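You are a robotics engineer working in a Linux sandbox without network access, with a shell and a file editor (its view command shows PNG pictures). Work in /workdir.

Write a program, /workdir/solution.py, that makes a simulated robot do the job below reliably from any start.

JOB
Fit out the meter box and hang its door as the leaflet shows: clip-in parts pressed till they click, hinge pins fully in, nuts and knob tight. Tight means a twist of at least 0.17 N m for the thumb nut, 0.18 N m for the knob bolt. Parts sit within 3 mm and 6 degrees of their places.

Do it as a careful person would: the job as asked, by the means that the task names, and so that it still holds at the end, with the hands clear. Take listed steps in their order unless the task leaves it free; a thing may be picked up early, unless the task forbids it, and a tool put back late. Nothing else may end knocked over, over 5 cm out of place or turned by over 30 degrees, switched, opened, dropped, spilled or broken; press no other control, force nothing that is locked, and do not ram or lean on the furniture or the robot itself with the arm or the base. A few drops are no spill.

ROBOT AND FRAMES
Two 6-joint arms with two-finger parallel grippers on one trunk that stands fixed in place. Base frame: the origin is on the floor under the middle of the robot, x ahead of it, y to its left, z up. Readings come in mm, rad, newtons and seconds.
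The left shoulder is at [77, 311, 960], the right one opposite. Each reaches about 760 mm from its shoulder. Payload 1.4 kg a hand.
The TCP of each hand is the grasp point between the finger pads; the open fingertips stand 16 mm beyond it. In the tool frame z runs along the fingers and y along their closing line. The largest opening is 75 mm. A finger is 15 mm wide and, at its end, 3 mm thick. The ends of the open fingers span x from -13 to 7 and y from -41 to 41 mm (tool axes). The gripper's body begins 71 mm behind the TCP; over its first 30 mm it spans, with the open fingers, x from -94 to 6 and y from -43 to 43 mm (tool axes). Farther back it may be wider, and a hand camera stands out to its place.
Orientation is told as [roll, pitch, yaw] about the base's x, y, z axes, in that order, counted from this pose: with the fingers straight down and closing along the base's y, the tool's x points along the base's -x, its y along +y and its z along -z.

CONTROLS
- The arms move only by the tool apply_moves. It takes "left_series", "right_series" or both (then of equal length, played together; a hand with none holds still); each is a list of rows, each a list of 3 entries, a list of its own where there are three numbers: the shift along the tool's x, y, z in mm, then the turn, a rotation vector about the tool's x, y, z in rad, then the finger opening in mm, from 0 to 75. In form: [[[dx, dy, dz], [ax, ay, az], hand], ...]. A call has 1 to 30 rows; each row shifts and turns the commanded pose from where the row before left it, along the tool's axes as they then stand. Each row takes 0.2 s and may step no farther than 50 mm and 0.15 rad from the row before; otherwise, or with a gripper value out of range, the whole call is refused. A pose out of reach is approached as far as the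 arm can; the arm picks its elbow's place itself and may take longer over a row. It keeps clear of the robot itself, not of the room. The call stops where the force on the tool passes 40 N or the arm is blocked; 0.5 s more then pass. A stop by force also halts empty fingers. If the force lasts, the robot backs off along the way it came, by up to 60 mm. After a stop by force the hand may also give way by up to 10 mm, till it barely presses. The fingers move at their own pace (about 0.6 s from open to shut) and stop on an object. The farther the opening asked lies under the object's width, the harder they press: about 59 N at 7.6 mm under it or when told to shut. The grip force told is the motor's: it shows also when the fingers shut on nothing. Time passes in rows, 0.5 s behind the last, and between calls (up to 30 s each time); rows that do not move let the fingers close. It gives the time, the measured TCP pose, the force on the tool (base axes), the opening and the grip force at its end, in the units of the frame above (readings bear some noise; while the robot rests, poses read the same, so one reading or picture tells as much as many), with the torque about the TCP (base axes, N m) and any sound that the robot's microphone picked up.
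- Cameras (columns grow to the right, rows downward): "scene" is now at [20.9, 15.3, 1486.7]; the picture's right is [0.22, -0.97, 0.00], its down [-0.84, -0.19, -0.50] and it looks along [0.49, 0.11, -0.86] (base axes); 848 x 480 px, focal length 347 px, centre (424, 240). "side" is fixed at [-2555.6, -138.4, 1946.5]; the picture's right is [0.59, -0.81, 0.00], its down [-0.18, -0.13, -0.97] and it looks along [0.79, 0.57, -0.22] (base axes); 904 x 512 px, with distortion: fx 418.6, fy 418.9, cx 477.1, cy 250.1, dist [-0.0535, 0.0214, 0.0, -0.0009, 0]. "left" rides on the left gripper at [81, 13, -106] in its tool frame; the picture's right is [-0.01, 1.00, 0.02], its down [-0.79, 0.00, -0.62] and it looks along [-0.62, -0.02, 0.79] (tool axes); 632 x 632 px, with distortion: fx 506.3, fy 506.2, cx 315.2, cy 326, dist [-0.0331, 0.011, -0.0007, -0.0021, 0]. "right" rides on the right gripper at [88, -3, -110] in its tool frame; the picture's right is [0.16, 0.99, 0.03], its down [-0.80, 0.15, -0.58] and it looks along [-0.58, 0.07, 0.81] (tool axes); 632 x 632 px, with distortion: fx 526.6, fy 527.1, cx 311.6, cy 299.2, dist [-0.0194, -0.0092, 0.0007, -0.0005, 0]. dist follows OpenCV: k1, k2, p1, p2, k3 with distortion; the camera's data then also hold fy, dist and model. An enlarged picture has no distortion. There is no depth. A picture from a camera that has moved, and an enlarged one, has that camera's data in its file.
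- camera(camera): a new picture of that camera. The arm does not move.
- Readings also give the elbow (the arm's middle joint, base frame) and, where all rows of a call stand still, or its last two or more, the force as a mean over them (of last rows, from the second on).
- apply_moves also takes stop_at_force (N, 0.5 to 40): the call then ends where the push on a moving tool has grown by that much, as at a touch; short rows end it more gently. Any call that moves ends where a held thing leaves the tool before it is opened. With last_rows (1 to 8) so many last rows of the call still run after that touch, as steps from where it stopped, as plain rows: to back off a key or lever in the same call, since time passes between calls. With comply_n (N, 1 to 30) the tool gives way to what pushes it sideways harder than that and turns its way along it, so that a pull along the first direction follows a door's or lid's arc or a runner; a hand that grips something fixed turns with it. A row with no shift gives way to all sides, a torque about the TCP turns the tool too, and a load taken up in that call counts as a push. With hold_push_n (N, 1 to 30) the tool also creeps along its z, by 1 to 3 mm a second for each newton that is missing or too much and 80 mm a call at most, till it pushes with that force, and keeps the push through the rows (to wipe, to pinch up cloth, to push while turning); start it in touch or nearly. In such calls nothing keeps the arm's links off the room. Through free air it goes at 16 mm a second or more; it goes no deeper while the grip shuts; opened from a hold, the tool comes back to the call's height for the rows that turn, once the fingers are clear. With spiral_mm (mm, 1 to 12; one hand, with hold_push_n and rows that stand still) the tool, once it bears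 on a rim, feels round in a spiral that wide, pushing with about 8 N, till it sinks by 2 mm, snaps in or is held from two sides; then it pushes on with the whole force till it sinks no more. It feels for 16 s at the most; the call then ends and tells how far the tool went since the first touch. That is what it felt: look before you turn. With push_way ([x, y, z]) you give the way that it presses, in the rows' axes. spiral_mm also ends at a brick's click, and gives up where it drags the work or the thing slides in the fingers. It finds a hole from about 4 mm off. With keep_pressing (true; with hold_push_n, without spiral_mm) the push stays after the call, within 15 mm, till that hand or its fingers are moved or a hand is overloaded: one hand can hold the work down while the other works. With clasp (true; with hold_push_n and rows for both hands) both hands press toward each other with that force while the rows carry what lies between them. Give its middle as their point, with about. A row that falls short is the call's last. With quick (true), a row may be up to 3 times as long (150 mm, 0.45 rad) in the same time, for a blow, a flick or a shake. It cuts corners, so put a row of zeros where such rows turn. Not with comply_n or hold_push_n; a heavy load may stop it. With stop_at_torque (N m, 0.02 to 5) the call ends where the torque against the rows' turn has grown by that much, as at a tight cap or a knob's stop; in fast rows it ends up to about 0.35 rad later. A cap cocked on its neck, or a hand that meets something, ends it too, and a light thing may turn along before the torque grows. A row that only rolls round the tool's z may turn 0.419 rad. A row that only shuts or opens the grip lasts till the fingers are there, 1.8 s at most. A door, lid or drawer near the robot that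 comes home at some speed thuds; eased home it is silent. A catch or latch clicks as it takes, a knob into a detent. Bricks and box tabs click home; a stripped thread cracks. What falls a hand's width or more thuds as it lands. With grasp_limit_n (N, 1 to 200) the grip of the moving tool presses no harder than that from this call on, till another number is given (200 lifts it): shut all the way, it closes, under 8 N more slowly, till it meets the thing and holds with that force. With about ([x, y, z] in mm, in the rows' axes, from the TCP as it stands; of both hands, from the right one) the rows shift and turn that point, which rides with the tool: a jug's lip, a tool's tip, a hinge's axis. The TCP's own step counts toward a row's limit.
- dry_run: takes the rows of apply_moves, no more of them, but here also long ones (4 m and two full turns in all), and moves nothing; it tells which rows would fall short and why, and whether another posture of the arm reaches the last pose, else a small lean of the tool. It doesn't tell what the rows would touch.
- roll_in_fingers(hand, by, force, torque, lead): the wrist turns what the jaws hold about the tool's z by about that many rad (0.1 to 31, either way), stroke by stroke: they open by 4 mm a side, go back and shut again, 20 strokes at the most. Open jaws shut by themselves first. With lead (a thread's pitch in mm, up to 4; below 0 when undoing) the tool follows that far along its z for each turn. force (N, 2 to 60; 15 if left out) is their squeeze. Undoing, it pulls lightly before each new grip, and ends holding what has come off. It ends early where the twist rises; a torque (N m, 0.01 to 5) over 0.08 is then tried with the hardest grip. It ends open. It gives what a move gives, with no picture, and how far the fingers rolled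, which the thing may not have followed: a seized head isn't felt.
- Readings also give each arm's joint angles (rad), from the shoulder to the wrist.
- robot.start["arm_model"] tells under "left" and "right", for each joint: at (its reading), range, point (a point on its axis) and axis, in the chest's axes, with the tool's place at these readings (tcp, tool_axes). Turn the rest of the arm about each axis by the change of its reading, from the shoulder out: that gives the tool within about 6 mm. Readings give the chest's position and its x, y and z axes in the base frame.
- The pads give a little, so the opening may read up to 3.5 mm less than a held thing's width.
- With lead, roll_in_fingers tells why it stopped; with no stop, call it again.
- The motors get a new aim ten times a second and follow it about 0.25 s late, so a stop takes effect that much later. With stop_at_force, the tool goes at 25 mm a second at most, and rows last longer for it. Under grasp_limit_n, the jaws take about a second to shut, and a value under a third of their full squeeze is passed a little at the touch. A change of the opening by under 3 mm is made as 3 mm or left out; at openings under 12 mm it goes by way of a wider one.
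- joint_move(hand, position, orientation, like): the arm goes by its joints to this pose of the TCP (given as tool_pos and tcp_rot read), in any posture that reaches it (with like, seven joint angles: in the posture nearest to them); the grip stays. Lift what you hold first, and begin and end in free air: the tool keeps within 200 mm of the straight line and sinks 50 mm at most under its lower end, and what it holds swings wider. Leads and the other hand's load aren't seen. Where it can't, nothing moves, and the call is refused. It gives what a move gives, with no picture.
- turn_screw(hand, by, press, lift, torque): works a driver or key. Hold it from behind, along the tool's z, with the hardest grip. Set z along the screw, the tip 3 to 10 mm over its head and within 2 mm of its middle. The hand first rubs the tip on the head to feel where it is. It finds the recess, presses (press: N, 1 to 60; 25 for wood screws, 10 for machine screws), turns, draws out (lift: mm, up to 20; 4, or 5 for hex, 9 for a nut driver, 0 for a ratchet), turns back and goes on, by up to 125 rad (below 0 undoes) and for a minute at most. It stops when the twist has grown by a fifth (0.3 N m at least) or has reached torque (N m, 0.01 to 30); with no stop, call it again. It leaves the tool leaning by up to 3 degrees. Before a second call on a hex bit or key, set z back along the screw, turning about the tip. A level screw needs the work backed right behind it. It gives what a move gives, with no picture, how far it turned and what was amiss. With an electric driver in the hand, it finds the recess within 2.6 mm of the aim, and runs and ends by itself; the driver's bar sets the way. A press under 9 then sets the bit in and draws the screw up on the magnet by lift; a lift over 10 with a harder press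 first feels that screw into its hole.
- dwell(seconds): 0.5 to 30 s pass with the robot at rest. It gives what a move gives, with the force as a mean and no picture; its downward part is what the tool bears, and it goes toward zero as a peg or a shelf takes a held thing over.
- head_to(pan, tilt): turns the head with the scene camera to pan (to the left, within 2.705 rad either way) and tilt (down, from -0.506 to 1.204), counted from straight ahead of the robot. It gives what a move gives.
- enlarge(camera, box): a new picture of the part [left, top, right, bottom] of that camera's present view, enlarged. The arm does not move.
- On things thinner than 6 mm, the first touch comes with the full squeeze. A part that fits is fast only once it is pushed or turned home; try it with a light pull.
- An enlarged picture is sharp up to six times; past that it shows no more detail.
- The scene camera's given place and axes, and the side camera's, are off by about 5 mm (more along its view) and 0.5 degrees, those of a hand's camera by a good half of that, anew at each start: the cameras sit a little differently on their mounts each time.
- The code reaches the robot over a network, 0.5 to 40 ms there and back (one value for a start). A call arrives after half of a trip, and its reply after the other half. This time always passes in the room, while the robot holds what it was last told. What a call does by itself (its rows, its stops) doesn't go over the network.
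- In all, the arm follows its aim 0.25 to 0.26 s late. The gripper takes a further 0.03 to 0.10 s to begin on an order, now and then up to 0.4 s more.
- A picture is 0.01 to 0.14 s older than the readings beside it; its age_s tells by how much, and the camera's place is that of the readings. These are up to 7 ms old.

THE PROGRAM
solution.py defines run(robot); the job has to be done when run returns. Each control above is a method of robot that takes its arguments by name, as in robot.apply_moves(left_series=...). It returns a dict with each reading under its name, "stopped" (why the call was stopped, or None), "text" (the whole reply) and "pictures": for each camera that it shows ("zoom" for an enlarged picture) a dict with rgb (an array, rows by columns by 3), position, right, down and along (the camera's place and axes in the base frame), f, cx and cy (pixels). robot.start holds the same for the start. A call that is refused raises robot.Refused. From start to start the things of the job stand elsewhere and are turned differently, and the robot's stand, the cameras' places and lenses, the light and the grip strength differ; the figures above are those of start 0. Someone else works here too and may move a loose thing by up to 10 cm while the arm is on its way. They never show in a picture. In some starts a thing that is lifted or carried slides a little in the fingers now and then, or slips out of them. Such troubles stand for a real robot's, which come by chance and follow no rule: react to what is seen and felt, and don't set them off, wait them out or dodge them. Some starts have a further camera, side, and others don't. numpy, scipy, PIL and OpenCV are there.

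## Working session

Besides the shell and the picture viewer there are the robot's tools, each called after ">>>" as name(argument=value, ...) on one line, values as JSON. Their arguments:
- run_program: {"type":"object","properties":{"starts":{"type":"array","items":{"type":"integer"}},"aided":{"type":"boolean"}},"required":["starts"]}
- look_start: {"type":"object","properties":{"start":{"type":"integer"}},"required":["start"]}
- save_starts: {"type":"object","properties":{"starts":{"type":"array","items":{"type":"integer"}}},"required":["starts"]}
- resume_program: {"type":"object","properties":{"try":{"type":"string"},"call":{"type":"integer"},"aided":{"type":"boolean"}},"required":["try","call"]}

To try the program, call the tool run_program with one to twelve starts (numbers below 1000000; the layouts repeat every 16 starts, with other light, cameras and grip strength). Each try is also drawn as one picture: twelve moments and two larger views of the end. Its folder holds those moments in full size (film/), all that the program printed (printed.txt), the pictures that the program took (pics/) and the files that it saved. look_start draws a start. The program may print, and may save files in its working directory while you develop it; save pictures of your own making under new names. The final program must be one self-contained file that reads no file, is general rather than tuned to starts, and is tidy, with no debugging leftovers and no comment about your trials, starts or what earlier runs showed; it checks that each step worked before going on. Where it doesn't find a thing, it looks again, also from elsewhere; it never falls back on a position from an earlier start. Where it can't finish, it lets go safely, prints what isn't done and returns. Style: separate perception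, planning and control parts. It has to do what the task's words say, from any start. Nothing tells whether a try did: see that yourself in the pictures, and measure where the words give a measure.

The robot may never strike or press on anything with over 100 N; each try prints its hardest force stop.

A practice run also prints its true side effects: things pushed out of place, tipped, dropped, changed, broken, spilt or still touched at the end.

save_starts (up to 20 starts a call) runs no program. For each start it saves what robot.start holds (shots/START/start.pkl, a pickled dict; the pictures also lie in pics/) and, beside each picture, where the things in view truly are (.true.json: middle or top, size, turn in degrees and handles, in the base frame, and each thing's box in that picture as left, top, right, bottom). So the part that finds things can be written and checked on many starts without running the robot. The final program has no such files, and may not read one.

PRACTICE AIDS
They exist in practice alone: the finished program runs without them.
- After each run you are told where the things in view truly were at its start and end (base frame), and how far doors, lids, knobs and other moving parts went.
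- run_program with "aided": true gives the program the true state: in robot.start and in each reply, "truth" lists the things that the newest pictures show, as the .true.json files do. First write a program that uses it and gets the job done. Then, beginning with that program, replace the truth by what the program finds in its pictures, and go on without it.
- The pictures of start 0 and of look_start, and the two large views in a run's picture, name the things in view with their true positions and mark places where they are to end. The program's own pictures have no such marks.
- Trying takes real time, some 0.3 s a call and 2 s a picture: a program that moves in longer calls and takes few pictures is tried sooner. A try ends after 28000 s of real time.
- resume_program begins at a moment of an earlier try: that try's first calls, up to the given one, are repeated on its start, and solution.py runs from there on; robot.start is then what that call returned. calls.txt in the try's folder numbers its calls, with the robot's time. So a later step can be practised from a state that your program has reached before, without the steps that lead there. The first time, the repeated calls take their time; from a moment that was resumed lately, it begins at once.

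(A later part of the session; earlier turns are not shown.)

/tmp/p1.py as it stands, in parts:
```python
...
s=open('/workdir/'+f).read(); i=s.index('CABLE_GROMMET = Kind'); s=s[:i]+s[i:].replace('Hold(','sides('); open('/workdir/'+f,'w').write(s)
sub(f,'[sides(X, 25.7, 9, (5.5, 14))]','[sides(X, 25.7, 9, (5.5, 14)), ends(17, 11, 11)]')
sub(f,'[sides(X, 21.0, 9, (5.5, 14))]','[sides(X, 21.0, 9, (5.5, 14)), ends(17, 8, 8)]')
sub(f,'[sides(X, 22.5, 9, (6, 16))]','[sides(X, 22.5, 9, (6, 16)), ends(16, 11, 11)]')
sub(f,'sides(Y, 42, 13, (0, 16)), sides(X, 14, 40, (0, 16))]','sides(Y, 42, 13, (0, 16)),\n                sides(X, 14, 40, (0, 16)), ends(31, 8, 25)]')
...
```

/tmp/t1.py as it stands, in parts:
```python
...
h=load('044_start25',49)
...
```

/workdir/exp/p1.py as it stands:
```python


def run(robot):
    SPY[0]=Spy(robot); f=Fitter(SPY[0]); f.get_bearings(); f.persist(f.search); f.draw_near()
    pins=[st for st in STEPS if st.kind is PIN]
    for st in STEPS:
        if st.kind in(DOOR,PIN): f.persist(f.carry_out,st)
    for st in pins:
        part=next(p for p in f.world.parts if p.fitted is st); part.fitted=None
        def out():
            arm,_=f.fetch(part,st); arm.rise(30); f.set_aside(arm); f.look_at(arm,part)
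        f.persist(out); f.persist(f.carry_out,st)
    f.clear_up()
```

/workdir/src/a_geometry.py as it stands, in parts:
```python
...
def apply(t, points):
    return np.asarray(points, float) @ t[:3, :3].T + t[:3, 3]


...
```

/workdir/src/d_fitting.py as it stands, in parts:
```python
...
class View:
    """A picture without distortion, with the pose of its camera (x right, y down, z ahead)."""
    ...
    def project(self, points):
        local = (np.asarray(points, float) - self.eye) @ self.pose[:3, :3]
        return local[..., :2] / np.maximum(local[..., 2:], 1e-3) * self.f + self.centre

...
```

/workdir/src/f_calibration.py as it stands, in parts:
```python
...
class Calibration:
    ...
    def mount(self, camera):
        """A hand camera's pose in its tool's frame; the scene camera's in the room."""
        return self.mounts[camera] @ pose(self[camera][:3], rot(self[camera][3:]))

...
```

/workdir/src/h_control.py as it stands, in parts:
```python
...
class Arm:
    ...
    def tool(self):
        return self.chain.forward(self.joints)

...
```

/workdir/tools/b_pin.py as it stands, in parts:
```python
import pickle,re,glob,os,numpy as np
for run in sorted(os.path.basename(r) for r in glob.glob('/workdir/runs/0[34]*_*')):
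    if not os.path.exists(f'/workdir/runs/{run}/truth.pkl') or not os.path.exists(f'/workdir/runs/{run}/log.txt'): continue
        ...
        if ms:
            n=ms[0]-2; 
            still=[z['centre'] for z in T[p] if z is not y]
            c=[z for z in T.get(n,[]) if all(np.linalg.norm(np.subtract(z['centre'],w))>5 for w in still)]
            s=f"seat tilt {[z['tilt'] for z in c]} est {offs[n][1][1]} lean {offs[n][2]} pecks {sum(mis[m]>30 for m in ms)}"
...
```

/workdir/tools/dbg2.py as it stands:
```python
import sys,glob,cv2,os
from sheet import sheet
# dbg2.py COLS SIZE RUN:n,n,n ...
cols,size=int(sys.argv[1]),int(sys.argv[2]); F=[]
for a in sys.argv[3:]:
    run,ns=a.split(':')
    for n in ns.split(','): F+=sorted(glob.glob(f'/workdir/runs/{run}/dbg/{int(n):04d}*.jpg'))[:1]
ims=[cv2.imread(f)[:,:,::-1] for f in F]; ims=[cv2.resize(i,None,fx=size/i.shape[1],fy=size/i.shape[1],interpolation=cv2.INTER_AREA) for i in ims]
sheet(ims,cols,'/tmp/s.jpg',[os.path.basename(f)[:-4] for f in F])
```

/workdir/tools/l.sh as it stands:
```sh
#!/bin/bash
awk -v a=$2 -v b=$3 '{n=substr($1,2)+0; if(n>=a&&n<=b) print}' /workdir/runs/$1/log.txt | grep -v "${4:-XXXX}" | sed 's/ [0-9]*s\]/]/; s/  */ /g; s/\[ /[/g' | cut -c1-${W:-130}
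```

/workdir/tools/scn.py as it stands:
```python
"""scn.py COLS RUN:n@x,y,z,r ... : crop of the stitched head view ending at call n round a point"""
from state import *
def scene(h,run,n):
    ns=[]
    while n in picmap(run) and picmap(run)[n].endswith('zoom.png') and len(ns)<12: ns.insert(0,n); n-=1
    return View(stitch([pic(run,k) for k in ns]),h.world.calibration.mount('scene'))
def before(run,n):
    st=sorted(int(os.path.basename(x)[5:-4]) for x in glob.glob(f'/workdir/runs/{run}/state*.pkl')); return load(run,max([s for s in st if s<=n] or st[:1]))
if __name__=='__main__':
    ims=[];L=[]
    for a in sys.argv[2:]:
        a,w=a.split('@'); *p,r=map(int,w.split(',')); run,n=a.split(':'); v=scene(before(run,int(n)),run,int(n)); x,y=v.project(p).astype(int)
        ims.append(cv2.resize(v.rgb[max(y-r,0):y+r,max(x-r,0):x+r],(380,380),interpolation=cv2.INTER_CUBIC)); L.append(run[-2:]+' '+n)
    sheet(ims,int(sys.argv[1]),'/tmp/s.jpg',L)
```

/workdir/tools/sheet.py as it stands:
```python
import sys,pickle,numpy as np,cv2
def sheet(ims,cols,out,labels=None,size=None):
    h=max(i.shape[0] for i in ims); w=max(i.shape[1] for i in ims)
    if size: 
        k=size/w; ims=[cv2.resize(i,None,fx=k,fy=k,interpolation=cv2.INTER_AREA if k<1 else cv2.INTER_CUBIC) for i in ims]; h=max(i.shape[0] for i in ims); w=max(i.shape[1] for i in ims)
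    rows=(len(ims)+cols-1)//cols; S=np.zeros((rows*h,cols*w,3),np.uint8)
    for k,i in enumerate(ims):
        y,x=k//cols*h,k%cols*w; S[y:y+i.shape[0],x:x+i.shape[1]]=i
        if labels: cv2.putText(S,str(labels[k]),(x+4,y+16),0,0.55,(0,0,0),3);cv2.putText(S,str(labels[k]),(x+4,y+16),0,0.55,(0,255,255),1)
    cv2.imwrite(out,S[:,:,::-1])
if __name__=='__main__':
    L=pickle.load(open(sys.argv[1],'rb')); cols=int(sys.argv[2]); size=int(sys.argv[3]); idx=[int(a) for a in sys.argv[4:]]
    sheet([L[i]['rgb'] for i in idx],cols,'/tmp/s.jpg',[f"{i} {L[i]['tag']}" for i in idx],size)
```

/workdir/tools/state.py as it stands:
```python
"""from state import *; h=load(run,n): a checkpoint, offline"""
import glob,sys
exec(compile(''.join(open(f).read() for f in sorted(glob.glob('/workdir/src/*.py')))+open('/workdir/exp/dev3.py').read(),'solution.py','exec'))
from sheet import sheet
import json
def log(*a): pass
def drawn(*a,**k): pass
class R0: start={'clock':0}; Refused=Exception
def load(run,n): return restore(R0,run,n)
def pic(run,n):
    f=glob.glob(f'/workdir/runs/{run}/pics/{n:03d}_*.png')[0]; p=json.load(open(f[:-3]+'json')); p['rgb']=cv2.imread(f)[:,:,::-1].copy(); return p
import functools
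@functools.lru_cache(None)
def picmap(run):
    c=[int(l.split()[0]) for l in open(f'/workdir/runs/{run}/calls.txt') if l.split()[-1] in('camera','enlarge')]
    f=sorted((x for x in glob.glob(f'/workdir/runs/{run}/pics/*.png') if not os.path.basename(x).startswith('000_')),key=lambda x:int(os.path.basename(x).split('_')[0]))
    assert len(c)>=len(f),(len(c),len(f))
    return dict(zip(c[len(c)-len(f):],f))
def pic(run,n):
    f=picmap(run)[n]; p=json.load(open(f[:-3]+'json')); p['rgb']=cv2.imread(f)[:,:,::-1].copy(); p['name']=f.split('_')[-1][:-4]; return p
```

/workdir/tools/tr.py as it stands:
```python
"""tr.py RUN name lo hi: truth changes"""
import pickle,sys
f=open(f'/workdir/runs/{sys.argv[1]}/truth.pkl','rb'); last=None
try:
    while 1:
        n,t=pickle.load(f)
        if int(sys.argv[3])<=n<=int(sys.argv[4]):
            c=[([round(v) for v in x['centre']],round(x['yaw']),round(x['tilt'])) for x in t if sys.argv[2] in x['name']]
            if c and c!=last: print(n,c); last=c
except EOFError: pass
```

>>> run_program(starts=[20,23,30,32], aided=true)

```text
start 20: the program crashed; ended at 1981 s after 1269 calls; force stops 0; side effects: meter parts board hangs over the edge; picture: runs/047_start20/film.png
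truly, at the start (base frame, mm): fuse board middle [739.0, -382.0, 770.0], turned 104.0 degrees; case door middle [664.0, 287.0, 781.0], turned 91.0 degrees; hinge pin middle [477.0, 349.0, 782.0], turned 92.0 degrees; hinge pin middle [524.0, 348.0, 782.0], turned 92.0 degrees; cable grommet middle [432.0, 11.0, 756.0], turned -21.0 degrees; cable grommet middle [423.0, 179.0, 758.0], turned -88.0 degrees; earth grommet middle [518.0, 141.0, 769.0], turned 36.0 degrees; thumb nut middle [502.0, -41.0, 769.0], turned -164.0 degrees; thumb nut middle [474.0, 33.0, 769.0], turned 72.0 degrees; fuse carrier middle [429.0, -430.0, 763.0], turned 179.0 degrees; fuse carrier middle [461.0, -369.0, 776.0], turned -90.0 degrees; fuse carrier middle [626.0, -404.0, 768.0], turned 65.0 degrees; neutral link middle [494.0, -308.0, 770.0], turned 90.0 degrees; main switch middle [494.0, -431.0, 770.0], turned 144.0 degrees; electric meter middle [575.0, -267.0, 777.0], turned 16.0 degrees; terminal cover middle [598.0, -352.0, 769.0], turned -139.0 degrees
truly, at the end (base frame, mm): fuse board middle [575.0, -389.0, 770.0], turned 101.0 degrees; case door middle [492.0, -30.0, 840.0], turned -93.0 degrees; hinge pin middle [585.0, -201.0, 791.0], turned -108.0 degrees; cable grommet middle [344.0, 100.0, 769.0], turned 62.0 degrees; cable grommet middle [335.0, -87.0, 769.0], turned 121.0 degrees; earth grommet middle [381.0, 145.0, 769.0], turned 35.0 degrees; thumb nut middle [356.0, -37.0, 769.0], turned -167.0 degrees; thumb nut middle [332.0, 39.0, 769.0], turned 69.0 degrees; fuse carrier middle [388.0, -426.0, 776.0], turned -123.0 degrees; fuse carrier middle [298.0, -363.0, 776.0], turned -93.0 degrees; fuse carrier middle [460.0, -406.0, 768.0], turned 69.0 degrees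; neutral link middle [334.0, -303.0, 770.0], turned 87.0 degrees; main switch middle [327.0, -426.0, 770.0], turned 149.0 degrees; electric meter middle [417.0, -267.0, 777.0], turned 13.0 degrees; terminal cover middle [435.0, -353.0, 769.0], turned -142.0 degrees; sight window middle [374.0, 215.0, 767.0], turned -3.0 degrees
[401 629s] TROUBLE the fingers shut to 0.0 mm on the 10.6 mm of the hinge pin
[429 656s] TROUBLE the fingers shut to 0.0 mm on the 10.6 mm of the hinge pin
[457 680s] TROUBLE the fingers shut to 0.0 mm on the 10.6 mm of the hinge pin
[486 708s] TROUBLE the fingers shut to 0.0 mm on the 10.6 mm of the hinge pin
[509 726s] TROUBLE the hinge pin is no longer where it was
[686 909s] TROUBLE the hinge pin does not enter its seat
[742 964s] TROUBLE the hinge pin is not seen in its seat
[766 983s] TROUBLE the hinge pin is no longer where it was
[795 1018s] TROUBLE the hinge pin is no longer where it was
[829 1068s] TROUBLE the hinge pin is no longer where it was
[889 1184s] TROUBLE the hinge pin is no longer where it was
[937 1272s] TROUBLE no grasp takes the hinge pin to its place
[1009 1433s] TROUBLE no hinge pin is to be seen
[1074 1570s] TROUBLE no hinge pin is to be seen
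[1139 1706s] TROUBLE no hinge pin is to be seen
[1204 1844s] TROUBLE no hinge pin is to be seen
[1269 1981s] TROUBLE no hinge pin is to be seen
[1269 1981s] TROUBLE no hinge pin is to be seen
Traceback (most recent call last):
  File "solution.py", line 2840, in run
    f.persist(out); f.persist(f.carry_out,st)
                    ~~~~~~~~~^^^^^^^^^^^^^^^^
  File "solution.py", line 2810, in <lambda>
    Fitter.persist=lambda s,f,*a:_persist(s,_loud(f),*a)
                                 ~~~~~~~~^^^^^^^^^^^^^^^
  File "solution.py", line 2510, in persist
    raise Trouble(str(trouble))
<run_path>.Trouble: no hinge pin is to be seen

start 23: the program ran to its end; ended at 1092 s after 855 calls; force stops 0; side effects: none; picture: runs/047_start23/film.png
truly, at the start (base frame, mm): fuse board middle [627.0, -325.0, 758.0], turned 88.0 degrees; case door middle [648.0, 264.0, 769.0], turned 86.0 degrees; hinge pin middle [459.0, 351.0, 769.0], turned 89.0 degrees; hinge pin middle [504.0, 348.0, 769.0], turned 89.0 degrees; cable grommet middle [372.0, -140.0, 743.0], turned -104.0 degrees; cable grommet middle [414.0, -117.0, 757.0], turned -53.0 degrees; earth grommet middle [472.0, 174.0, 757.0], turned -38.0 degrees; thumb nut middle [448.0, -71.0, 756.0], turned -175.0 degrees; thumb nut middle [396.0, 48.0, 742.0], turned -10.0 degrees; fuse carrier middle [434.0, -454.0, 747.0], turned -42.0 degrees; fuse carrier middle [401.0, -272.0, 755.0], turned 14.0 degrees; fuse carrier middle [486.0, -315.0, 755.0], turned 168.0 degrees; neutral link middle [439.0, -335.0, 758.0], turned 159.0 degrees; main switch middle [460.0, -393.0, 757.0], turned 4.0 degrees; electric meter middle [504.0, -218.0, 765.0], turned -168.0 degrees; terminal cover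 middle [369.0, -403.0, 752.0], turned -2.0 degrees
truly, at the end (base frame, mm): fuse board middle [639.0, -306.0, 758.0], turned 89.0 degrees; case door middle [605.0, 7.0, 824.0], turned -93.0 degrees; hinge pin middle [697.0, -112.0, 818.0], turned -4.0 degrees; cable grommet middle [458.0, -229.0, 757.0], turned 62.0 degrees; cable grommet middle [424.0, -97.0, 757.0], turned -53.0 degrees; earth grommet middle [479.0, 194.0, 757.0], turned -37.0 degrees; thumb nut middle [458.0, -51.0, 756.0], turned -175.0 degrees; thumb nut middle [456.0, 275.0, 756.0], turned -44.0 degrees; fuse carrier middle [459.0, 22.0, 763.0], turned 152.0 degrees; fuse carrier middle [412.0, -253.0, 755.0], turned 10.0 degrees; fuse carrier middle [498.0, -295.0, 755.0], turned 169.0 degrees; neutral link middle [451.0, -316.0, 758.0], turned 160.0 degrees; main switch middle [473.0, -374.0, 757.0], turned 4.0 degrees; electric meter middle [515.0, -198.0, 765.0], turned -168.0 degrees; terminal cover middle [449.0, -141.0, 756.0], turned 120.0 degrees; sight window middle [505.0, 243.0, 755.0], turned 1.0 degrees
[378 567s] TROUBLE the hinge pin does not enter its seat
[507 686s] TROUBLE the hinge pin does not enter its seat
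[855 1092s] home off [-24.  10.] 0.7 1689s real 100s cpu

start 30: the program crashed; ended at 2292 s after 1160 calls; force stops 0; side effects: meter parts board hangs over the edge; picture: runs/047_start30/film.png
truly, at the start (base frame, mm): fuse board middle [707.0, -405.0, 758.0], turned -85.0 degrees; case door middle [703.0, 290.0, 769.0], turned -93.0 degrees; hinge pin middle [518.0, 354.0, 770.0], turned 85.0 degrees; hinge pin middle [565.0, 352.0, 770.0], turned 85.0 degrees; cable grommet middle [511.0, 132.0, 757.0], turned -96.0 degrees; cable grommet middle [520.0, -40.0, 757.0], turned -132.0 degrees; earth grommet middle [467.0, 150.0, 742.0], turned -42.0 degrees; thumb nut middle [452.0, -164.0, 742.0], turned 164.0 degrees; thumb nut middle [452.0, -73.0, 742.0], turned -145.0 degrees; fuse carrier middle [603.0, -453.0, 755.0], turned 21.0 degrees; fuse carrier middle [496.0, -394.0, 755.0], turned -70.0 degrees; fuse carrier middle [509.0, -309.0, 755.0], turned 9.0 degrees; neutral link middle [463.0, -301.0, 758.0], turned 103.0 degrees; main switch middle [574.0, -422.0, 757.0], turned 93.0 degrees; electric meter middle [572.0, -208.0, 765.0], turned 82.0 degrees; terminal cover middle [603.0, -330.0, 756.0], turned 117.0 degrees
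truly, at the end (base frame, mm): fuse board middle [578.0, -391.0, 758.0], turned -83.0 degrees; case door middle [528.0, -20.0, 829.0], turned -91.0 degrees; hinge pin middle [632.0, -142.0, 822.0], turned -178.0 degrees; hinge pin middle [472.0, 236.0, 754.0], turned -9.0 degrees; cable grommet middle [366.0, 140.0, 757.0], turned -95.0 degrees; cable grommet middle [379.0, -32.0, 757.0], turned -131.0 degrees; earth grommet middle [377.0, 232.0, 757.0], turned -114.0 degrees; thumb nut middle [374.0, -96.0, 756.0], turned 101.0 degrees; thumb nut middle [393.0, 181.0, 756.0], turned 134.0 degrees; fuse carrier middle [475.0, -442.0, 755.0], turned 26.0 degrees; fuse carrier middle [366.0, -386.0, 755.0], turned -75.0 degrees; fuse carrier middle [377.0, -301.0, 755.0], turned 12.0 degrees; neutral link middle [331.0, -295.0, 758.0], turned 104.0 degrees; main switch middle [446.0, -412.0, 757.0], turned 110.0 degrees; electric meter middle [438.0, -199.0, 765.0], turned 84.0 degrees; terminal cover middle [472.0, -319.0, 756.0], turned 119.0 degrees
[357 518s] TROUBLE the hinge pin is no longer where it was
[428 670s] TROUBLE no hinge pin is to be seen
[500 827s] TROUBLE no hinge pin is to be seen
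[574 990s] TROUBLE no hinge pin is to be seen
[649 1156s] TROUBLE no hinge pin is to be seen
[724 1322s] TROUBLE no hinge pin is to be seen
[797 1485s] TROUBLE no hinge pin is to be seen
[871 1650s] TROUBLE no hinge pin is to be seen
[944 1813s] TROUBLE no hinge pin is to be seen
[1017 1975s] TROUBLE no hinge pin is to be seen
[1090 2140s] TROUBLE no hinge pin is to be seen
[1160 2292s] TROUBLE no hinge pin is to be seen
[1160 2292s] TROUBLE no hinge pin is to be seen
Traceback (most recent call last):
  File "solution.py", line 2840, in run
    f.persist(out); f.persist(f.carry_out,st)
                    ~~~~~~~~~^^^^^^^^^^^^^^^^
  File "solution.py", line 2810, in <lambda>
    Fitter.persist=lambda s,f,*a:_persist(s,_loud(f),*a)
                                 ~~~~~~~~^^^^^^^^^^^^^^^
  File "solution.py", line 2510, in persist
    raise Trouble(str(trouble))
<run_path>.Trouble: no hinge pin is to be seen

start 32: the program crashed; ended at 2965 s after 1334 calls; force stops 0; side effects: meter parts board was pushed out of place; picture: runs/047_start32/film.png
truly, at the start (base frame, mm): fuse board middle [674.0, -261.0, 766.0], turned -65.0 degrees; case door middle [596.0, 370.0, 777.0], turned 91.0 degrees; hinge pin middle [406.0, 432.0, 778.0], turned 88.0 degrees; hinge pin middle [451.0, 433.0, 778.0], turned 88.0 degrees; cable grommet middle [404.0, 174.0, 765.0], turned 21.0 degrees; cable grommet middle [435.0, 106.0, 765.0], turned -2.0 degrees; earth grommet middle [362.0, 326.0, 751.0], turned 11.0 degrees; thumb nut middle [435.0, -105.0, 765.0], turned -48.0 degrees; thumb nut middle [365.0, -47.0, 750.0], turned -156.0 degrees; fuse carrier middle [415.0, 53.0, 764.0], turned 134.0 degrees; fuse carrier middle [418.0, -298.0,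 764.0], turned 118.0 degrees; fuse carrier middle [450.0, -220.0, 764.0], turned 36.0 degrees; neutral link middle [390.0, -278.0, 766.0], turned 59.0 degrees; main switch middle [485.0, -316.0, 766.0], turned -151.0 degrees; electric meter middle [533.0, -130.0, 773.0], turned 119.0 degrees; terminal cover middle [519.0, -252.0, 765.0], turned -75.0 degrees
truly, at the end (base frame, mm): fuse board middle [616.0, -250.0, 766.0], turned -61.0 degrees; case door middle [491.0, 77.0, 834.0], turned -86.0 degrees; hinge pin middle [381.0, -176.0, 762.0], turned -97.0 degrees; hinge pin middle [582.0, 198.0, 827.0], turned -178.0 degrees; cable grommet middle [318.0, 167.0, 765.0], turned 25.0 degrees; cable grommet middle [353.0, 101.0, 765.0], turned 2.0 degrees; earth grommet middle [331.0, 213.0, 765.0], turned -76.0 degrees; thumb nut middle [366.0, -109.0, 765.0], turned -44.0 degrees; thumb nut middle [378.0, 239.0, 765.0], turned 146.0 degrees; fuse carrier middle [337.0, 47.0, 764.0], turned 139.0 degrees; fuse carrier middle [363.0, -303.0, 764.0], turned 123.0 degrees; fuse carrier middle [390.0, -223.0, 764.0], turned 41.0 degrees; neutral link middle [333.0, -285.0, 766.0], turned 63.0 degrees; main switch middle [431.0, -317.0, 766.0], turned -149.0 degrees; electric meter middle [467.0, -128.0, 773.0], turned 123.0 degrees; terminal cover middle [461.0, -251.0, 765.0], turned -71.0 degrees
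[318 484s] TROUBLE a pose is out of reach
[320 487s] TROUBLE a pose is out of reach
[322 490s] TROUBLE a pose is out of reach
[324 494s] TROUBLE a pose is out of reach
[326 497s] TROUBLE a pose is out of reach
[328 500s] TROUBLE a pose is out of reach
[330 503s] TROUBLE a pose is out of reach
[332 506s] TROUBLE a pose is out of reach
[336 518s] TROUBLE a pose is out of reach
[422 656s] TROUBLE the hinge pin is no longer where it was
[506 871s] CRASH AttributeError("'NoneType' object has no attribute 'middle'")
[589 1081s] CRASH AttributeError("'NoneType' object has no attribute 'middle'")
[672 1291s] CRASH AttributeError("'NoneType' object has no attribute 'middle'")
[756 1502s] CRASH AttributeError("'NoneType' object has no attribute 'middle'")
[839 1713s] CRASH AttributeError("'NoneType' object has no attribute 'middle'")
[921 1922s] CRASH AttributeError("'NoneType' object has no attribute 'middle'")
[1005 2133s] CRASH AttributeError("'NoneType' object has no attribute 'middle'")
[1089 2344s] CRASH AttributeError("'NoneType' object has no attribute 'middle'")
[1168 2543s] CRASH AttributeError("'NoneType' object has no attribute 'middle'")
[1251 2754s] CRASH AttributeError("'NoneType' object has no attribute 'middle'")
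[1334 2965s] CRASH AttributeError("'NoneType' object has no attribute 'middle'")
[1334 2965s] TROUBLE 'NoneType' object has no attribute 'middle'
Traceback (most recent call last):
  File "solution.py", line 2840, in run
    f.persist(out); f.persist(f.carry_out,st)
    ~~~~~~~~~^^^^^
  File "solution.py", line 2810, in <lambda>
    Fitter.persist=lambda s,f,*a:_persist(s,_loud(f),*a)
                                 ~~~~~~~~^^^^^^^^^^^^^^^
  File "solution.py", line 2510, in persist
    raise Trouble(str(trouble))
<run_path>.Trouble: 'NoneType' object has no attribute 'middle'
```

```bash
cd /workdir && mkdir -p bak/40 && cp src/*.py bak/40/; cd tools; export OMP_NUM_THREADS=1; sed -i "s#runs/0\[34\]\*_\*')#runs/'+__import__('sys').argv[1]+'_*')#; s/n=ms\[0\]-2; /n=max(k for k in offs if k<ms[0])/; s/T.get(n,\[\])/T.get(n-1,[])/" b_pin.py; python b_pin.py 047; W=120 ./l.sh 047_start23 285 380 'sight\|load' | head -60; python tr.py 047_start23 hinge 285 380 | cut -c1-90 | head -20
```

```text
047_start20 255 left lean 24 rack 91 lift 91 seat tilt [88] est 0.4 lean 48 pecks 0
047_start20 285 left lean 1 rack 91 lift 91 
047_start20 305 right lean 46 rack 90 lift 90 seat tilt [89] est -0.3 lean 45 pecks 1
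047_start20 367 left lean 30 rack 90 lift 90 seat tilt [91] est 0.4 lean 41 pecks 1
047_start20 563 right lean 7 rack 90 lift 90 
047_start20 582 right lean 23 rack 90 lift 90 
047_start20 599 right lean 22 rack 90 lift 90 seat tilt [92] est -0.0 lean 63 pecks 10
047_start20 722 right lean 22 rack 90 lift 90 seat tilt [89] est -0.0 lean 22 pecks 0
047_start23 240 left lean 38 rack 91 lift 90 seat tilt [91] est 0.1 lean 38 pecks 0
047_start23 270 left lean 23 rack 91 lift 91 
047_start23 290 right lean 23 rack 90 lift 90 seat tilt [90] est -0.8 lean 22 pecks 11
047_start23 419 right lean 9 rack 90 lift 90 seat tilt [90] est -0.3 lean 60 pecks 10
047_start23 540 right lean 16 rack 90 lift 90 seat tilt [89] est -3.3 lean 14 pecks 1
047_start23 601 left lean 30 rack 90 lift 90 seat tilt [89] est 0.2 lean 28 pecks 4
047_start23 677 right lean 38 rack 90 lift 90 seat tilt [93] est -0.3 lean 41 pecks 8
047_start30 203 left lean 47 rack 91 lift 90 seat tilt [90] est -0.3 lean 53 pecks 0
047_start30 229 left lean 9 rack 91 lift 90 
047_start30 254 right lean 45 rack 90 lift 89 seat tilt [87] est 0.1 lean 44 pecks 8
047_start32 191 left lean 47 rack 91 lift 91 seat tilt [91] est 1.8 lean 47 pecks 6
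047_start32 254 left lean 11 rack 91 lift 91 
047_start32 276 right lean 30 rack 90 lift 90 seat tilt [90] est 0.1 lean 64 pecks 1
047_start32 362 left lean 15 rack 90 lift 90 
047_start32 380 left lean 23 rack 90 lift 90 seat tilt [91] est -1.0 lean 23 pecks 0
[285] part hinge pin 0.47 n131 [-0.2 -1. -0.4] [-0.6 1.7 0. ]
[285] part fuse carrier 0.53 n248 [0.6 -1.8 0.6] [1.3 1.9 -1.8]
[285] part earth grommet 0.75 n92 [-0.3 -0.5 1.4] [-1.8 -1.2 0.3]
[286] home [-1.3 -0.4 0.4]
[287] part hinge pin 0.45 n131 [-0.3 0.2 -0. ] [-0.6 1.9 -0.1]
[290] pick hinge pin right 10.1 reads 8.6 lean 23 grip 58.8 tip [-0.2 0.8 49.3] plan [0. 0. 48.5]
[294] slant 0.26 n118 [0. -0. -0.3] [0.5 -0. -0. ]
[294] off [20.7 -1.2 -3.3] [-0.6 0.2 -0.3] lean 23
[297] slant 0.26 n118 [0. -0. -0.3] [-1. -0. -0.]
[297] off [46.2 3.2 -3. ] [0.4 -0.8 0.3] lean 22
[300] slant 0.34 n108 [0. -0. -1.3] [0.8 -0. 0. ]
[300] off [39.3 0.8 -1. ] [0.1 0.7 -0.5] lean 23
[300] misfit 39.4 [-0.9 -1.2]
[303] slant 0.32 n126 [0. -0. -1.9] [1. -0. -0.]
[303] off [49.1 -2. -4.3] [-0.6 1.3 -0.1] lean 23
[306] slant 0.32 n111 [-0. 0. 0.7] [-1.3 0. 0. ]
[306] off [40.1 0.1 -0. ] [-0.2 -1.6 -0.1] lean 21
[306] misfit 40.2 [0.7 0.3]
[309] slant 0.34 n125 [-0. -0. 0.1] [-0.5 0. 0. ]
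[309] off [49.4 -0. -2. ] [-0.5 -1. -0.3] lean 22
[312] slant 0.28 n108 [-0. 0. 0.5] [-0.2 0. -0. ]
[312] off [40.4 -0.4 -3.4] [0.1 -0.6 -0.4] lean 22
[312] misfit 40.5 [-3. -1.]
[315] slant 0.30 n126 [0. 0. 0.1] [-0. -0. 0.]
[315] off [46.9 -0.9 -2.3] [-0.2 -0.6 0.1] lean 22
[318] slant 0.34 n111 [0. -0. -1.5] [2.4 -0. -0. ]
[318] off [40. -1.8 -3.5] [-0.5 2.1 -0.6] lean 23
[318] misfit 40.2 [-4.9 -0.5]
[321] slant 0.32 n127 [-0. 0. 0.2] [-0.5 -0. 0. ]
[321] off [45.6 -2. -0. ] [-0.1 -0.3 0.2] lean 21
[324] slant 0.29 n127 [-0. -0. 0.2] [3.1 0.1 -0. ]
[324] off [6.6 -7.7 7.8] [-0.6 3.9 1.8] lean 25
[324] misfit 6.8 [1.6 8.9]
[327] slant 0.29 n125 [-0. 0.1 1.1] [-1.2 -0. 0. ]
[327] off [47.3 -2.1 -1. ] [-0.6 0.2 0.1] lean 21
[330] slant 0.29 n114 [0. -0.1 -1.5] [3.3 -0. -0. ]
[330] off [40.8 -2.1 -3.2] [-0.7 -0.2 -0.4] lean 21
[330] misfit 40.9 [-3.8 0.4]
[333] slant 0.33 n126 [-0. 0.1 0.7] [-0.2 0. 0. ]
[333] off [48. -0.7 -2. ] [-0.2 -0.6 -0.3] lean 21
[336] slant 0.34 n111 [0. -0. -1.1] [2.3 -0. -0. ]
[336] off [40.3 -1.7 -4.1] [-0.5 2.2 -0.3] lean 21
[336] misfit 40.4 [-5.4 -1. ]
[339] slant 0.33 n127 [0. 0. -0.1] [-1.1 -0. 0. ]
[339] off [45.7 -2.3 1.1] [-0.2 -0.8 0.1] lean 19
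[342] slant 0.31 n114 [0. 0. -0.1] [0.7 -0. -0. ]
[342] off [40.5 -0. -0.5] [-0.1 0.4 -0.2] lean 20
[342] misfit 40.5 [-0.7 -0.2]
[345] slant 0.28 n127 [-0. 0.1 0.6] [-2.1 0. -0. ]
[345] off [50.5 1.6 5.2] [0.2 0.1 -0.2] lean 20
[348] slant 0.28 n126 [-0. 0. 0.4] [-0.7 -0. -0. ]
[348] off [4. -6.8 14.4] [0.2 4.3 2.2] lean 24
[348] misfit 4.3 [7.8 11.1]
[351] slant 0.29 n126 [0. -0.1 -1.7] [2.6 0. -0. ]
[351] off [46.5 -4.5 -0.8] [-0.8 -0.1 0.1] lean 19
[354] slant 0.32 n124 [-0. 0.1 1. ] [-1.2 0. 0. ]
[354] off [41.2 -0.1 -0.1] [-0.3 -1.4 -0.3] lean 19
[354] misfit 41.3 [0.4 0.5]
[357] slant 0.34 n125 [0. 0. -0.1] [-1. 0. 0.]
[357] off [50.5 -0.9 -1.1] [-0.6 -1.3 -0.2] lean 20
285 [([329, 66, 754], -120, 90), ([574, 111, 818], 170, 91)]
288 [([328, 65, 754], -120, 90), ([574, 111, 818], 170, 91)]
289 [([327, 66, 781], -120, 90), ([574, 111, 818], 170, 91)]
291 [([400, -59, 856], 138, 70), ([574, 111, 818], 170, 91)]
292 [([572, -175, 816], -1, 91), ([574, 111, 818], 170, 91)]
295 [([576, -162, 819], 0, 90), ([574, 111, 818], 170, 91)]
298 [([574, -154, 821], -2, 91), ([573, 113, 818], 170, 91)]
301 [([571, -163, 818], -1, 90), ([573, 113, 818], 170, 91)]
304 [([573, -154, 823], 1, 89), ([573, 113, 818], 170, 91)]
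307 [([573, -163, 821], 0, 90), ([573, 113, 818], 170, 91)]
310 [([573, -154, 819], -1, 90), ([573, 113, 818], 170, 91)]
313 [([572, -160, 820], 0, 90), ([573, 113, 818], 170, 91)]
316 [([571, -154, 818], -1, 91), ([573, 113, 818], 170, 91)]
319 [([571, -159, 822], 2, 89), ([573, 113, 818], 170, 91)]
322 [([566, -120, 829], -1, 93), ([573, 113, 818], 170, 91)]
325 [([571, -160, 822], 1, 90), ([573, 113, 818], 170, 91)]
328 [([571, -154, 820], 0, 90), ([573, 113, 818], 170, 91)]
331 [([572, -161, 820], 1, 89), ([573, 113, 818], 170, 91)]
334 [([571, -154, 818], 0, 90), ([573, 113, 818], 170, 91)]
337 [([571, -159, 824], 2, 88), ([573, 113, 818], 170, 91)]
```

```bash
cd /workdir/tools; export OMP_NUM_THREADS=1; cat > slants.py <<'E'
from scn import *
def slants(run):
    f=open(f'/workdir/runs/{run}/slant.pkl','rb'); S={}
    try:
        while 1: r=pickle.load(f); S[r[0]+1]=r[1:]
    except EOFError: pass
    return S
if __name__=='__main__':
    ims=[];L=[]
    for a in sys.argv[2:]:
        run,ns=a.split(':'); S=slants(run)
        for n in map(int,ns.split(',')):
            n=min(S,key=lambda k:abs(k-n)); hand,tool,ld,w,box=S[n]; h=before(run,n); tip=apply(tool@ld,(0,0,8))
            for k,name,v,r in((n,'slant',View(pic(run,n),h.calibration.mount('scene')),70),(n-1,'load_hinge_pin',View(pic(run,n-1),tool@h.calibration.mount(hand)),110)):
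                im=cv2.imread(f'/workdir/runs/{run}/dbg/{k:04d}_{name}.jpg')[:,:,::-1]; x,y=v.project(tip).astype(int)
                ims.append(cv2.resize(im[max(y-r,0):y+r,max(x-r,0):x+r],(380,380),interpolation=cv2.INTER_CUBIC)); L.append(f'{run[-2:]} {k}')
    sheet(ims,int(sys.argv[1]),'/tmp/s.jpg',L)
E
python slants.py 4 047_start23:306,342,354,440 047_start30:270,282
```

```text
(no output)
```

View /tmp/s.jpg

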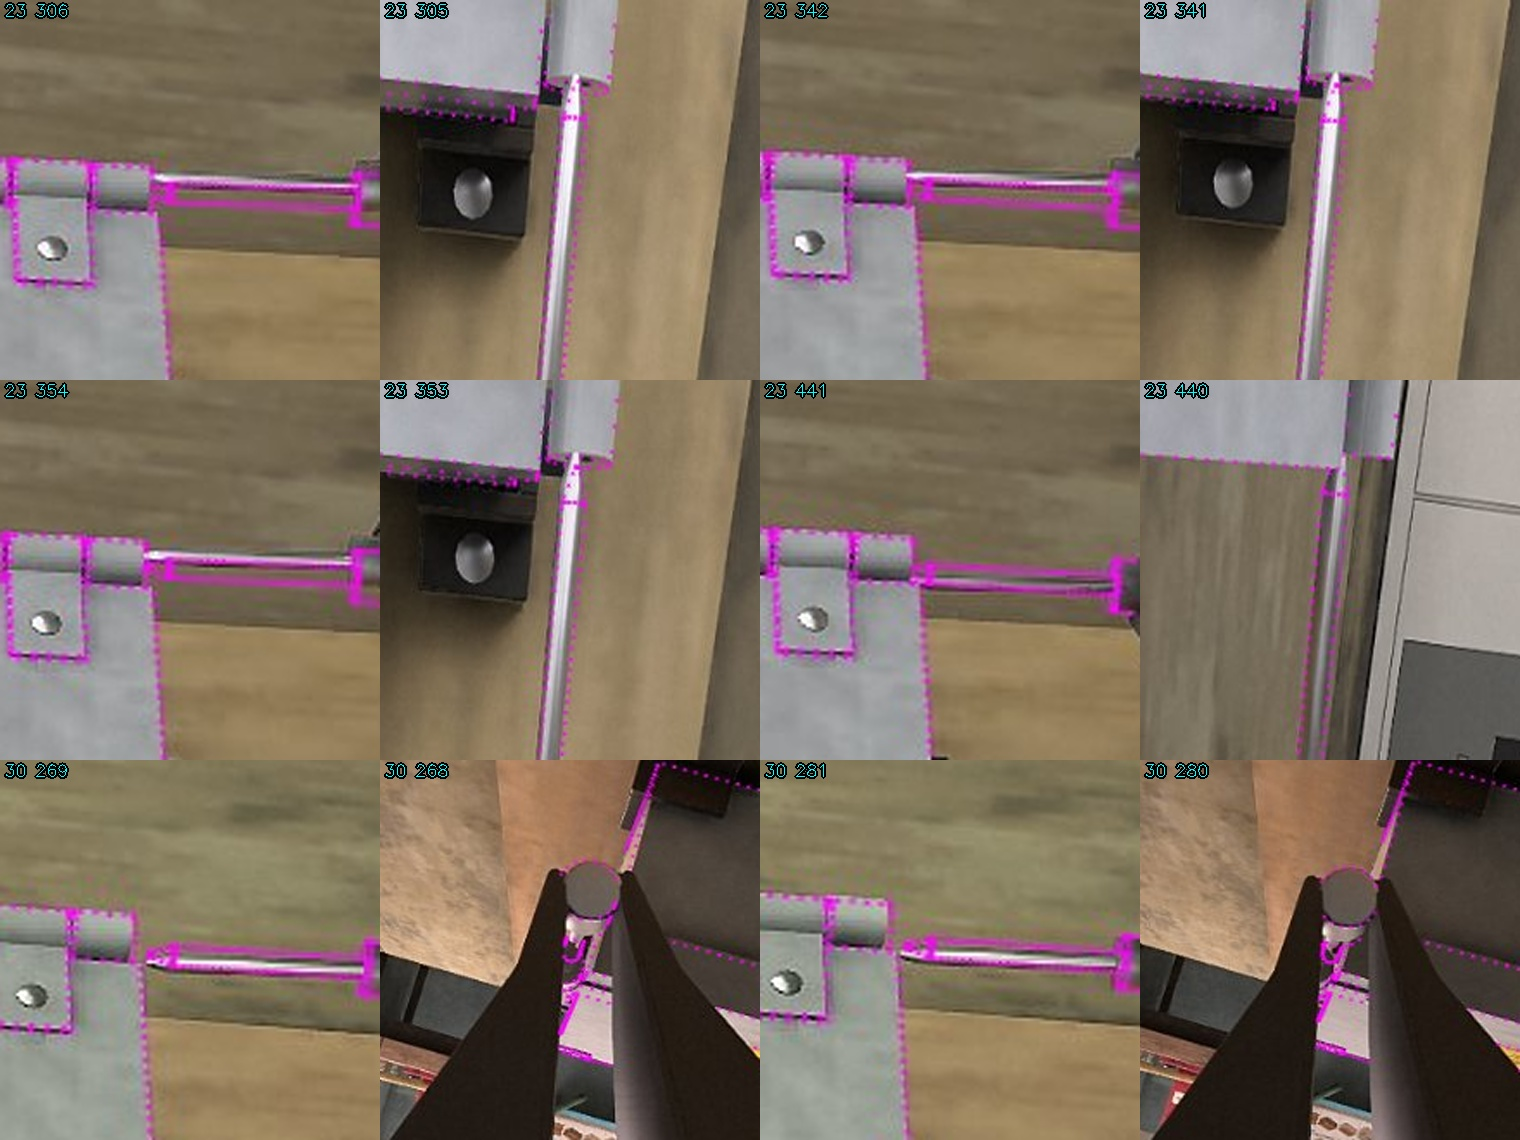

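```bash
cd /workdir/tools; export OMP_NUM_THREADS=1; W=120 ./l.sh 047_start30 335 385 'sight\|home' | head -24; python tr.py 047_start30 hinge 345 360 | cut -c1-90; W=170 ./l.sh 047_start32 305 321 'sight\|home' | tail -7;  W=120 ./l.sh 047_start32 410 450 'sight\|home' | head -14; python tr.py 047_start32 hinge 412 425 | cut -c1-90; W=120 ./l.sh 047_start20 390 402;  python tr.py 047_start20 hinge 390 520 | cut -c1-90; python dbg2.py 3 500 047_start30:357 047_start32:422 047_start20:399,400
```

```text
[335] jig 0.60 n957 [0.6 2.4 0. ] [0. 0. 0.3] [513.27 -21.8 762.9 -1.59 0.99]
[338] part hinge pin 0.40 n54 [0.2 -0.7 0.2] [0.4 0. 0.4]
[344] part hinge pin 0.48 n54 [0. 0.1 0.1] [-0.6 -0.3 0.1]
[347] load 0.47 n102 [-0.7 0.5 1.1] [-0.2 0. -0.1] w 9.4
[347] pick hinge pin left 10.7 reads 9.4 lean 58 grip 53.9 tip [-0.5 -0.1 51.5] plan [-0. 0. 51.5]
[354] part hinge pin 0.00 n75 [-6.9 0.7 -0.1] [0. -0. -1.2]
[354] find hinge pin [(0.33, array([457., 250., 757.]))]
[354] part earth grommet 0.82 n111 [1.1 2.6 0.7] [1. 0.6 -0.4]
[357] part hinge pin 0.13 n130 [-3.7 -0.9 -0. ] [-0. -0.1 -10.3]
[357] find hinge pin [(0.18, array([458., 233., 757.]))]
[357] TROUBLE the hinge pin is no longer where it was
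[357] <lambda>:2810 persist:2507 carry_out:2548 fit:2570 fetch:2560 bring:2397 pick:2231 look_at:2314 
[357] SAVED 728s real 56s cpu
[366] jig 0.56 n1200 [-0.3 -0.3 0. ] [0. 0. 0.1] [513.74 -22.42 762.9 -1.59 0.99]
[378] find hinge pin [(0.12, array([425., 470., 743.]))]
[378] find hinge pin [(0.12, array([425., 470., 743.]))]
[378] survey missing ['hinge pin']
[380] find hinge pin [(0.11, array([464., 232., 757.]))]
[382] find hinge pin [(0.11, array([340., 261., 753.]))]
[384] find hinge pin [(0.13, array([464., 232., 757.]))]
345 [([632, -142, 822], -178, 91), ([635, 99, 822], 170, 91)]
346 [([632, -142, 822], -178, 91), ([635, 160, 817], 172, 91)]
348 [([632, -142, 822], -178, 91), ([636, 161, 847], 173, 91)]
349 [([632, -142, 822], -178, 91), ([468, 234, 785], 14, 91)]
350 [([632, -142, 822], -178, 91), ([473, 237, 792], 38, 94)]
351 [([632, -142, 822], -178, 91), ([472, 236, 754], -9, 90)]
[314] pick hinge pin left 10.3 reads 8.9 lean 54 grip 59.2 tip [-1.2 -0. 49.3] plan [0. 0. 49.2]
[318] TROUBLE a pose is out of reach
[318] _run_code:88 <module>:75 run:2840 <lambda>:2810 persist:2507 out:2839 set_aside:2381 lower:2292 line:2094 waypoint:2089 
[318] SAVED 618s real 51s cpu
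[320] TROUBLE a pose is out of reach
[320] run:2840 <lambda>:2810 persist:2506 recover:2517 get_clear:2367 set_aside:2381 lower:2292 line:2094 waypoint:2089 
[320] SAVED 621s real 52s cpu
[410] part hinge pin 0.57 n53 [0.2 0.3 -0.2] [-0.2 -0.1 0.2]
[413] load 0.43 n104 [-0.1 0.1 -0. ] [-0.1 -0. -0. ] w 8.9
[413] pick hinge pin right 10.3 reads 8.9 lean 53 grip 58.5 tip [-2.1 -0.1 50.4] plan [0. 0. 49.2]
[422] part hinge pin 0.00 n101 [-1.8 -9.4 0.8] [0.3 2.2 10.9]
[422] find hinge pin [(0.25, array([374., -177., 764.]))]
[422] TROUBLE the hinge pin is no longer where it was
[422] _run_module_as_main:203 _run_code:88 <module>:75 run:2840 <lambda>:2810 persist:2507 out:2839 look_at:2314 
[422] SAVED 835s real 64s cpu
[433] jig 0.65 n1200 [0.1 0. 0. ] [0. 0. 0.] [478.21 72.09 770.15 -1.5 0.94]
[439] find hinge pin [(0.19, array([373., -179., 764.]))]
[439] find hinge pin [(0.19, array([373., -179., 764.]))]
[439] survey missing ['hinge pin']
[441] find hinge pin [(0.19, array([380., -183., 764.]))]
[443] find hinge pin [(0.07, array([310., -179., 781.]))]
412 [([601, -91, 822], -177, 90), ([582, 198, 827], -178, 91)]
414 [([600, -91, 847], -178, 90), ([582, 198, 827], -178, 91)]
415 [([358, -75, 839], -168, 46), ([582, 198, 827], -178, 91)]
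416 [([387, -149, 1000], 85, 109), ([582, 198, 827], -178, 91)]
417 [([383, -161, 789], 64, 90), ([582, 198, 827], -178, 91)]
418 [([385, -158, 777], 65, 90), ([582, 198, 827], -178, 91)]
419 [([381, -176, 762], -97, 90), ([582, 198, 827], -178, 91)]
[390] sight 0.61 n162 [0.3 -0.3 -0.8] [0.1 0.1 -0.1]
[390] depth hinge pin True 0.53 n48 [-0. 0.1 -0.1] [-0.1 -1.7 -0. ]
[390] CHECKPOINT hinge pin 780s real 61s cpu
[394] jig 0.63 n956 [0.3 -1.6 0. ] [0. 0. -0.5] [489.39 -32.39 771.04 -1.64 0.98]
[396] sight 0.59 n240 [0.2 -2. 1.7] [-0.1 -0.2 -0.2]
[396] part hinge pin 0.31 n68 [3.8 1.4 0.2] [-0.3 -0. 2.7]
[399] home [0.5 -0.7 -1.1]
[400] sight 0.59 n208 [-0.1 -0.2 -0.3] [-0.1 -0.2 0. ]
[400] part hinge pin 0.18 n66 [-2.3 -0.3 0.1] [-0.5 -0.2 -9. ]
[401] TROUBLE the fingers shut to 0.0 mm on the 10.6 mm of the hinge pin
[401] _run_code:88 <module>:75 run:2840 <lambda>:2810 persist:2507 out:2839 fetch:2560 bring:2397 pick:2245 
[401] SAVED 795s real 62s cpu
390 [([584, -186, 789], -104, 148), ([605, 80, 833], 177, 91)]
```

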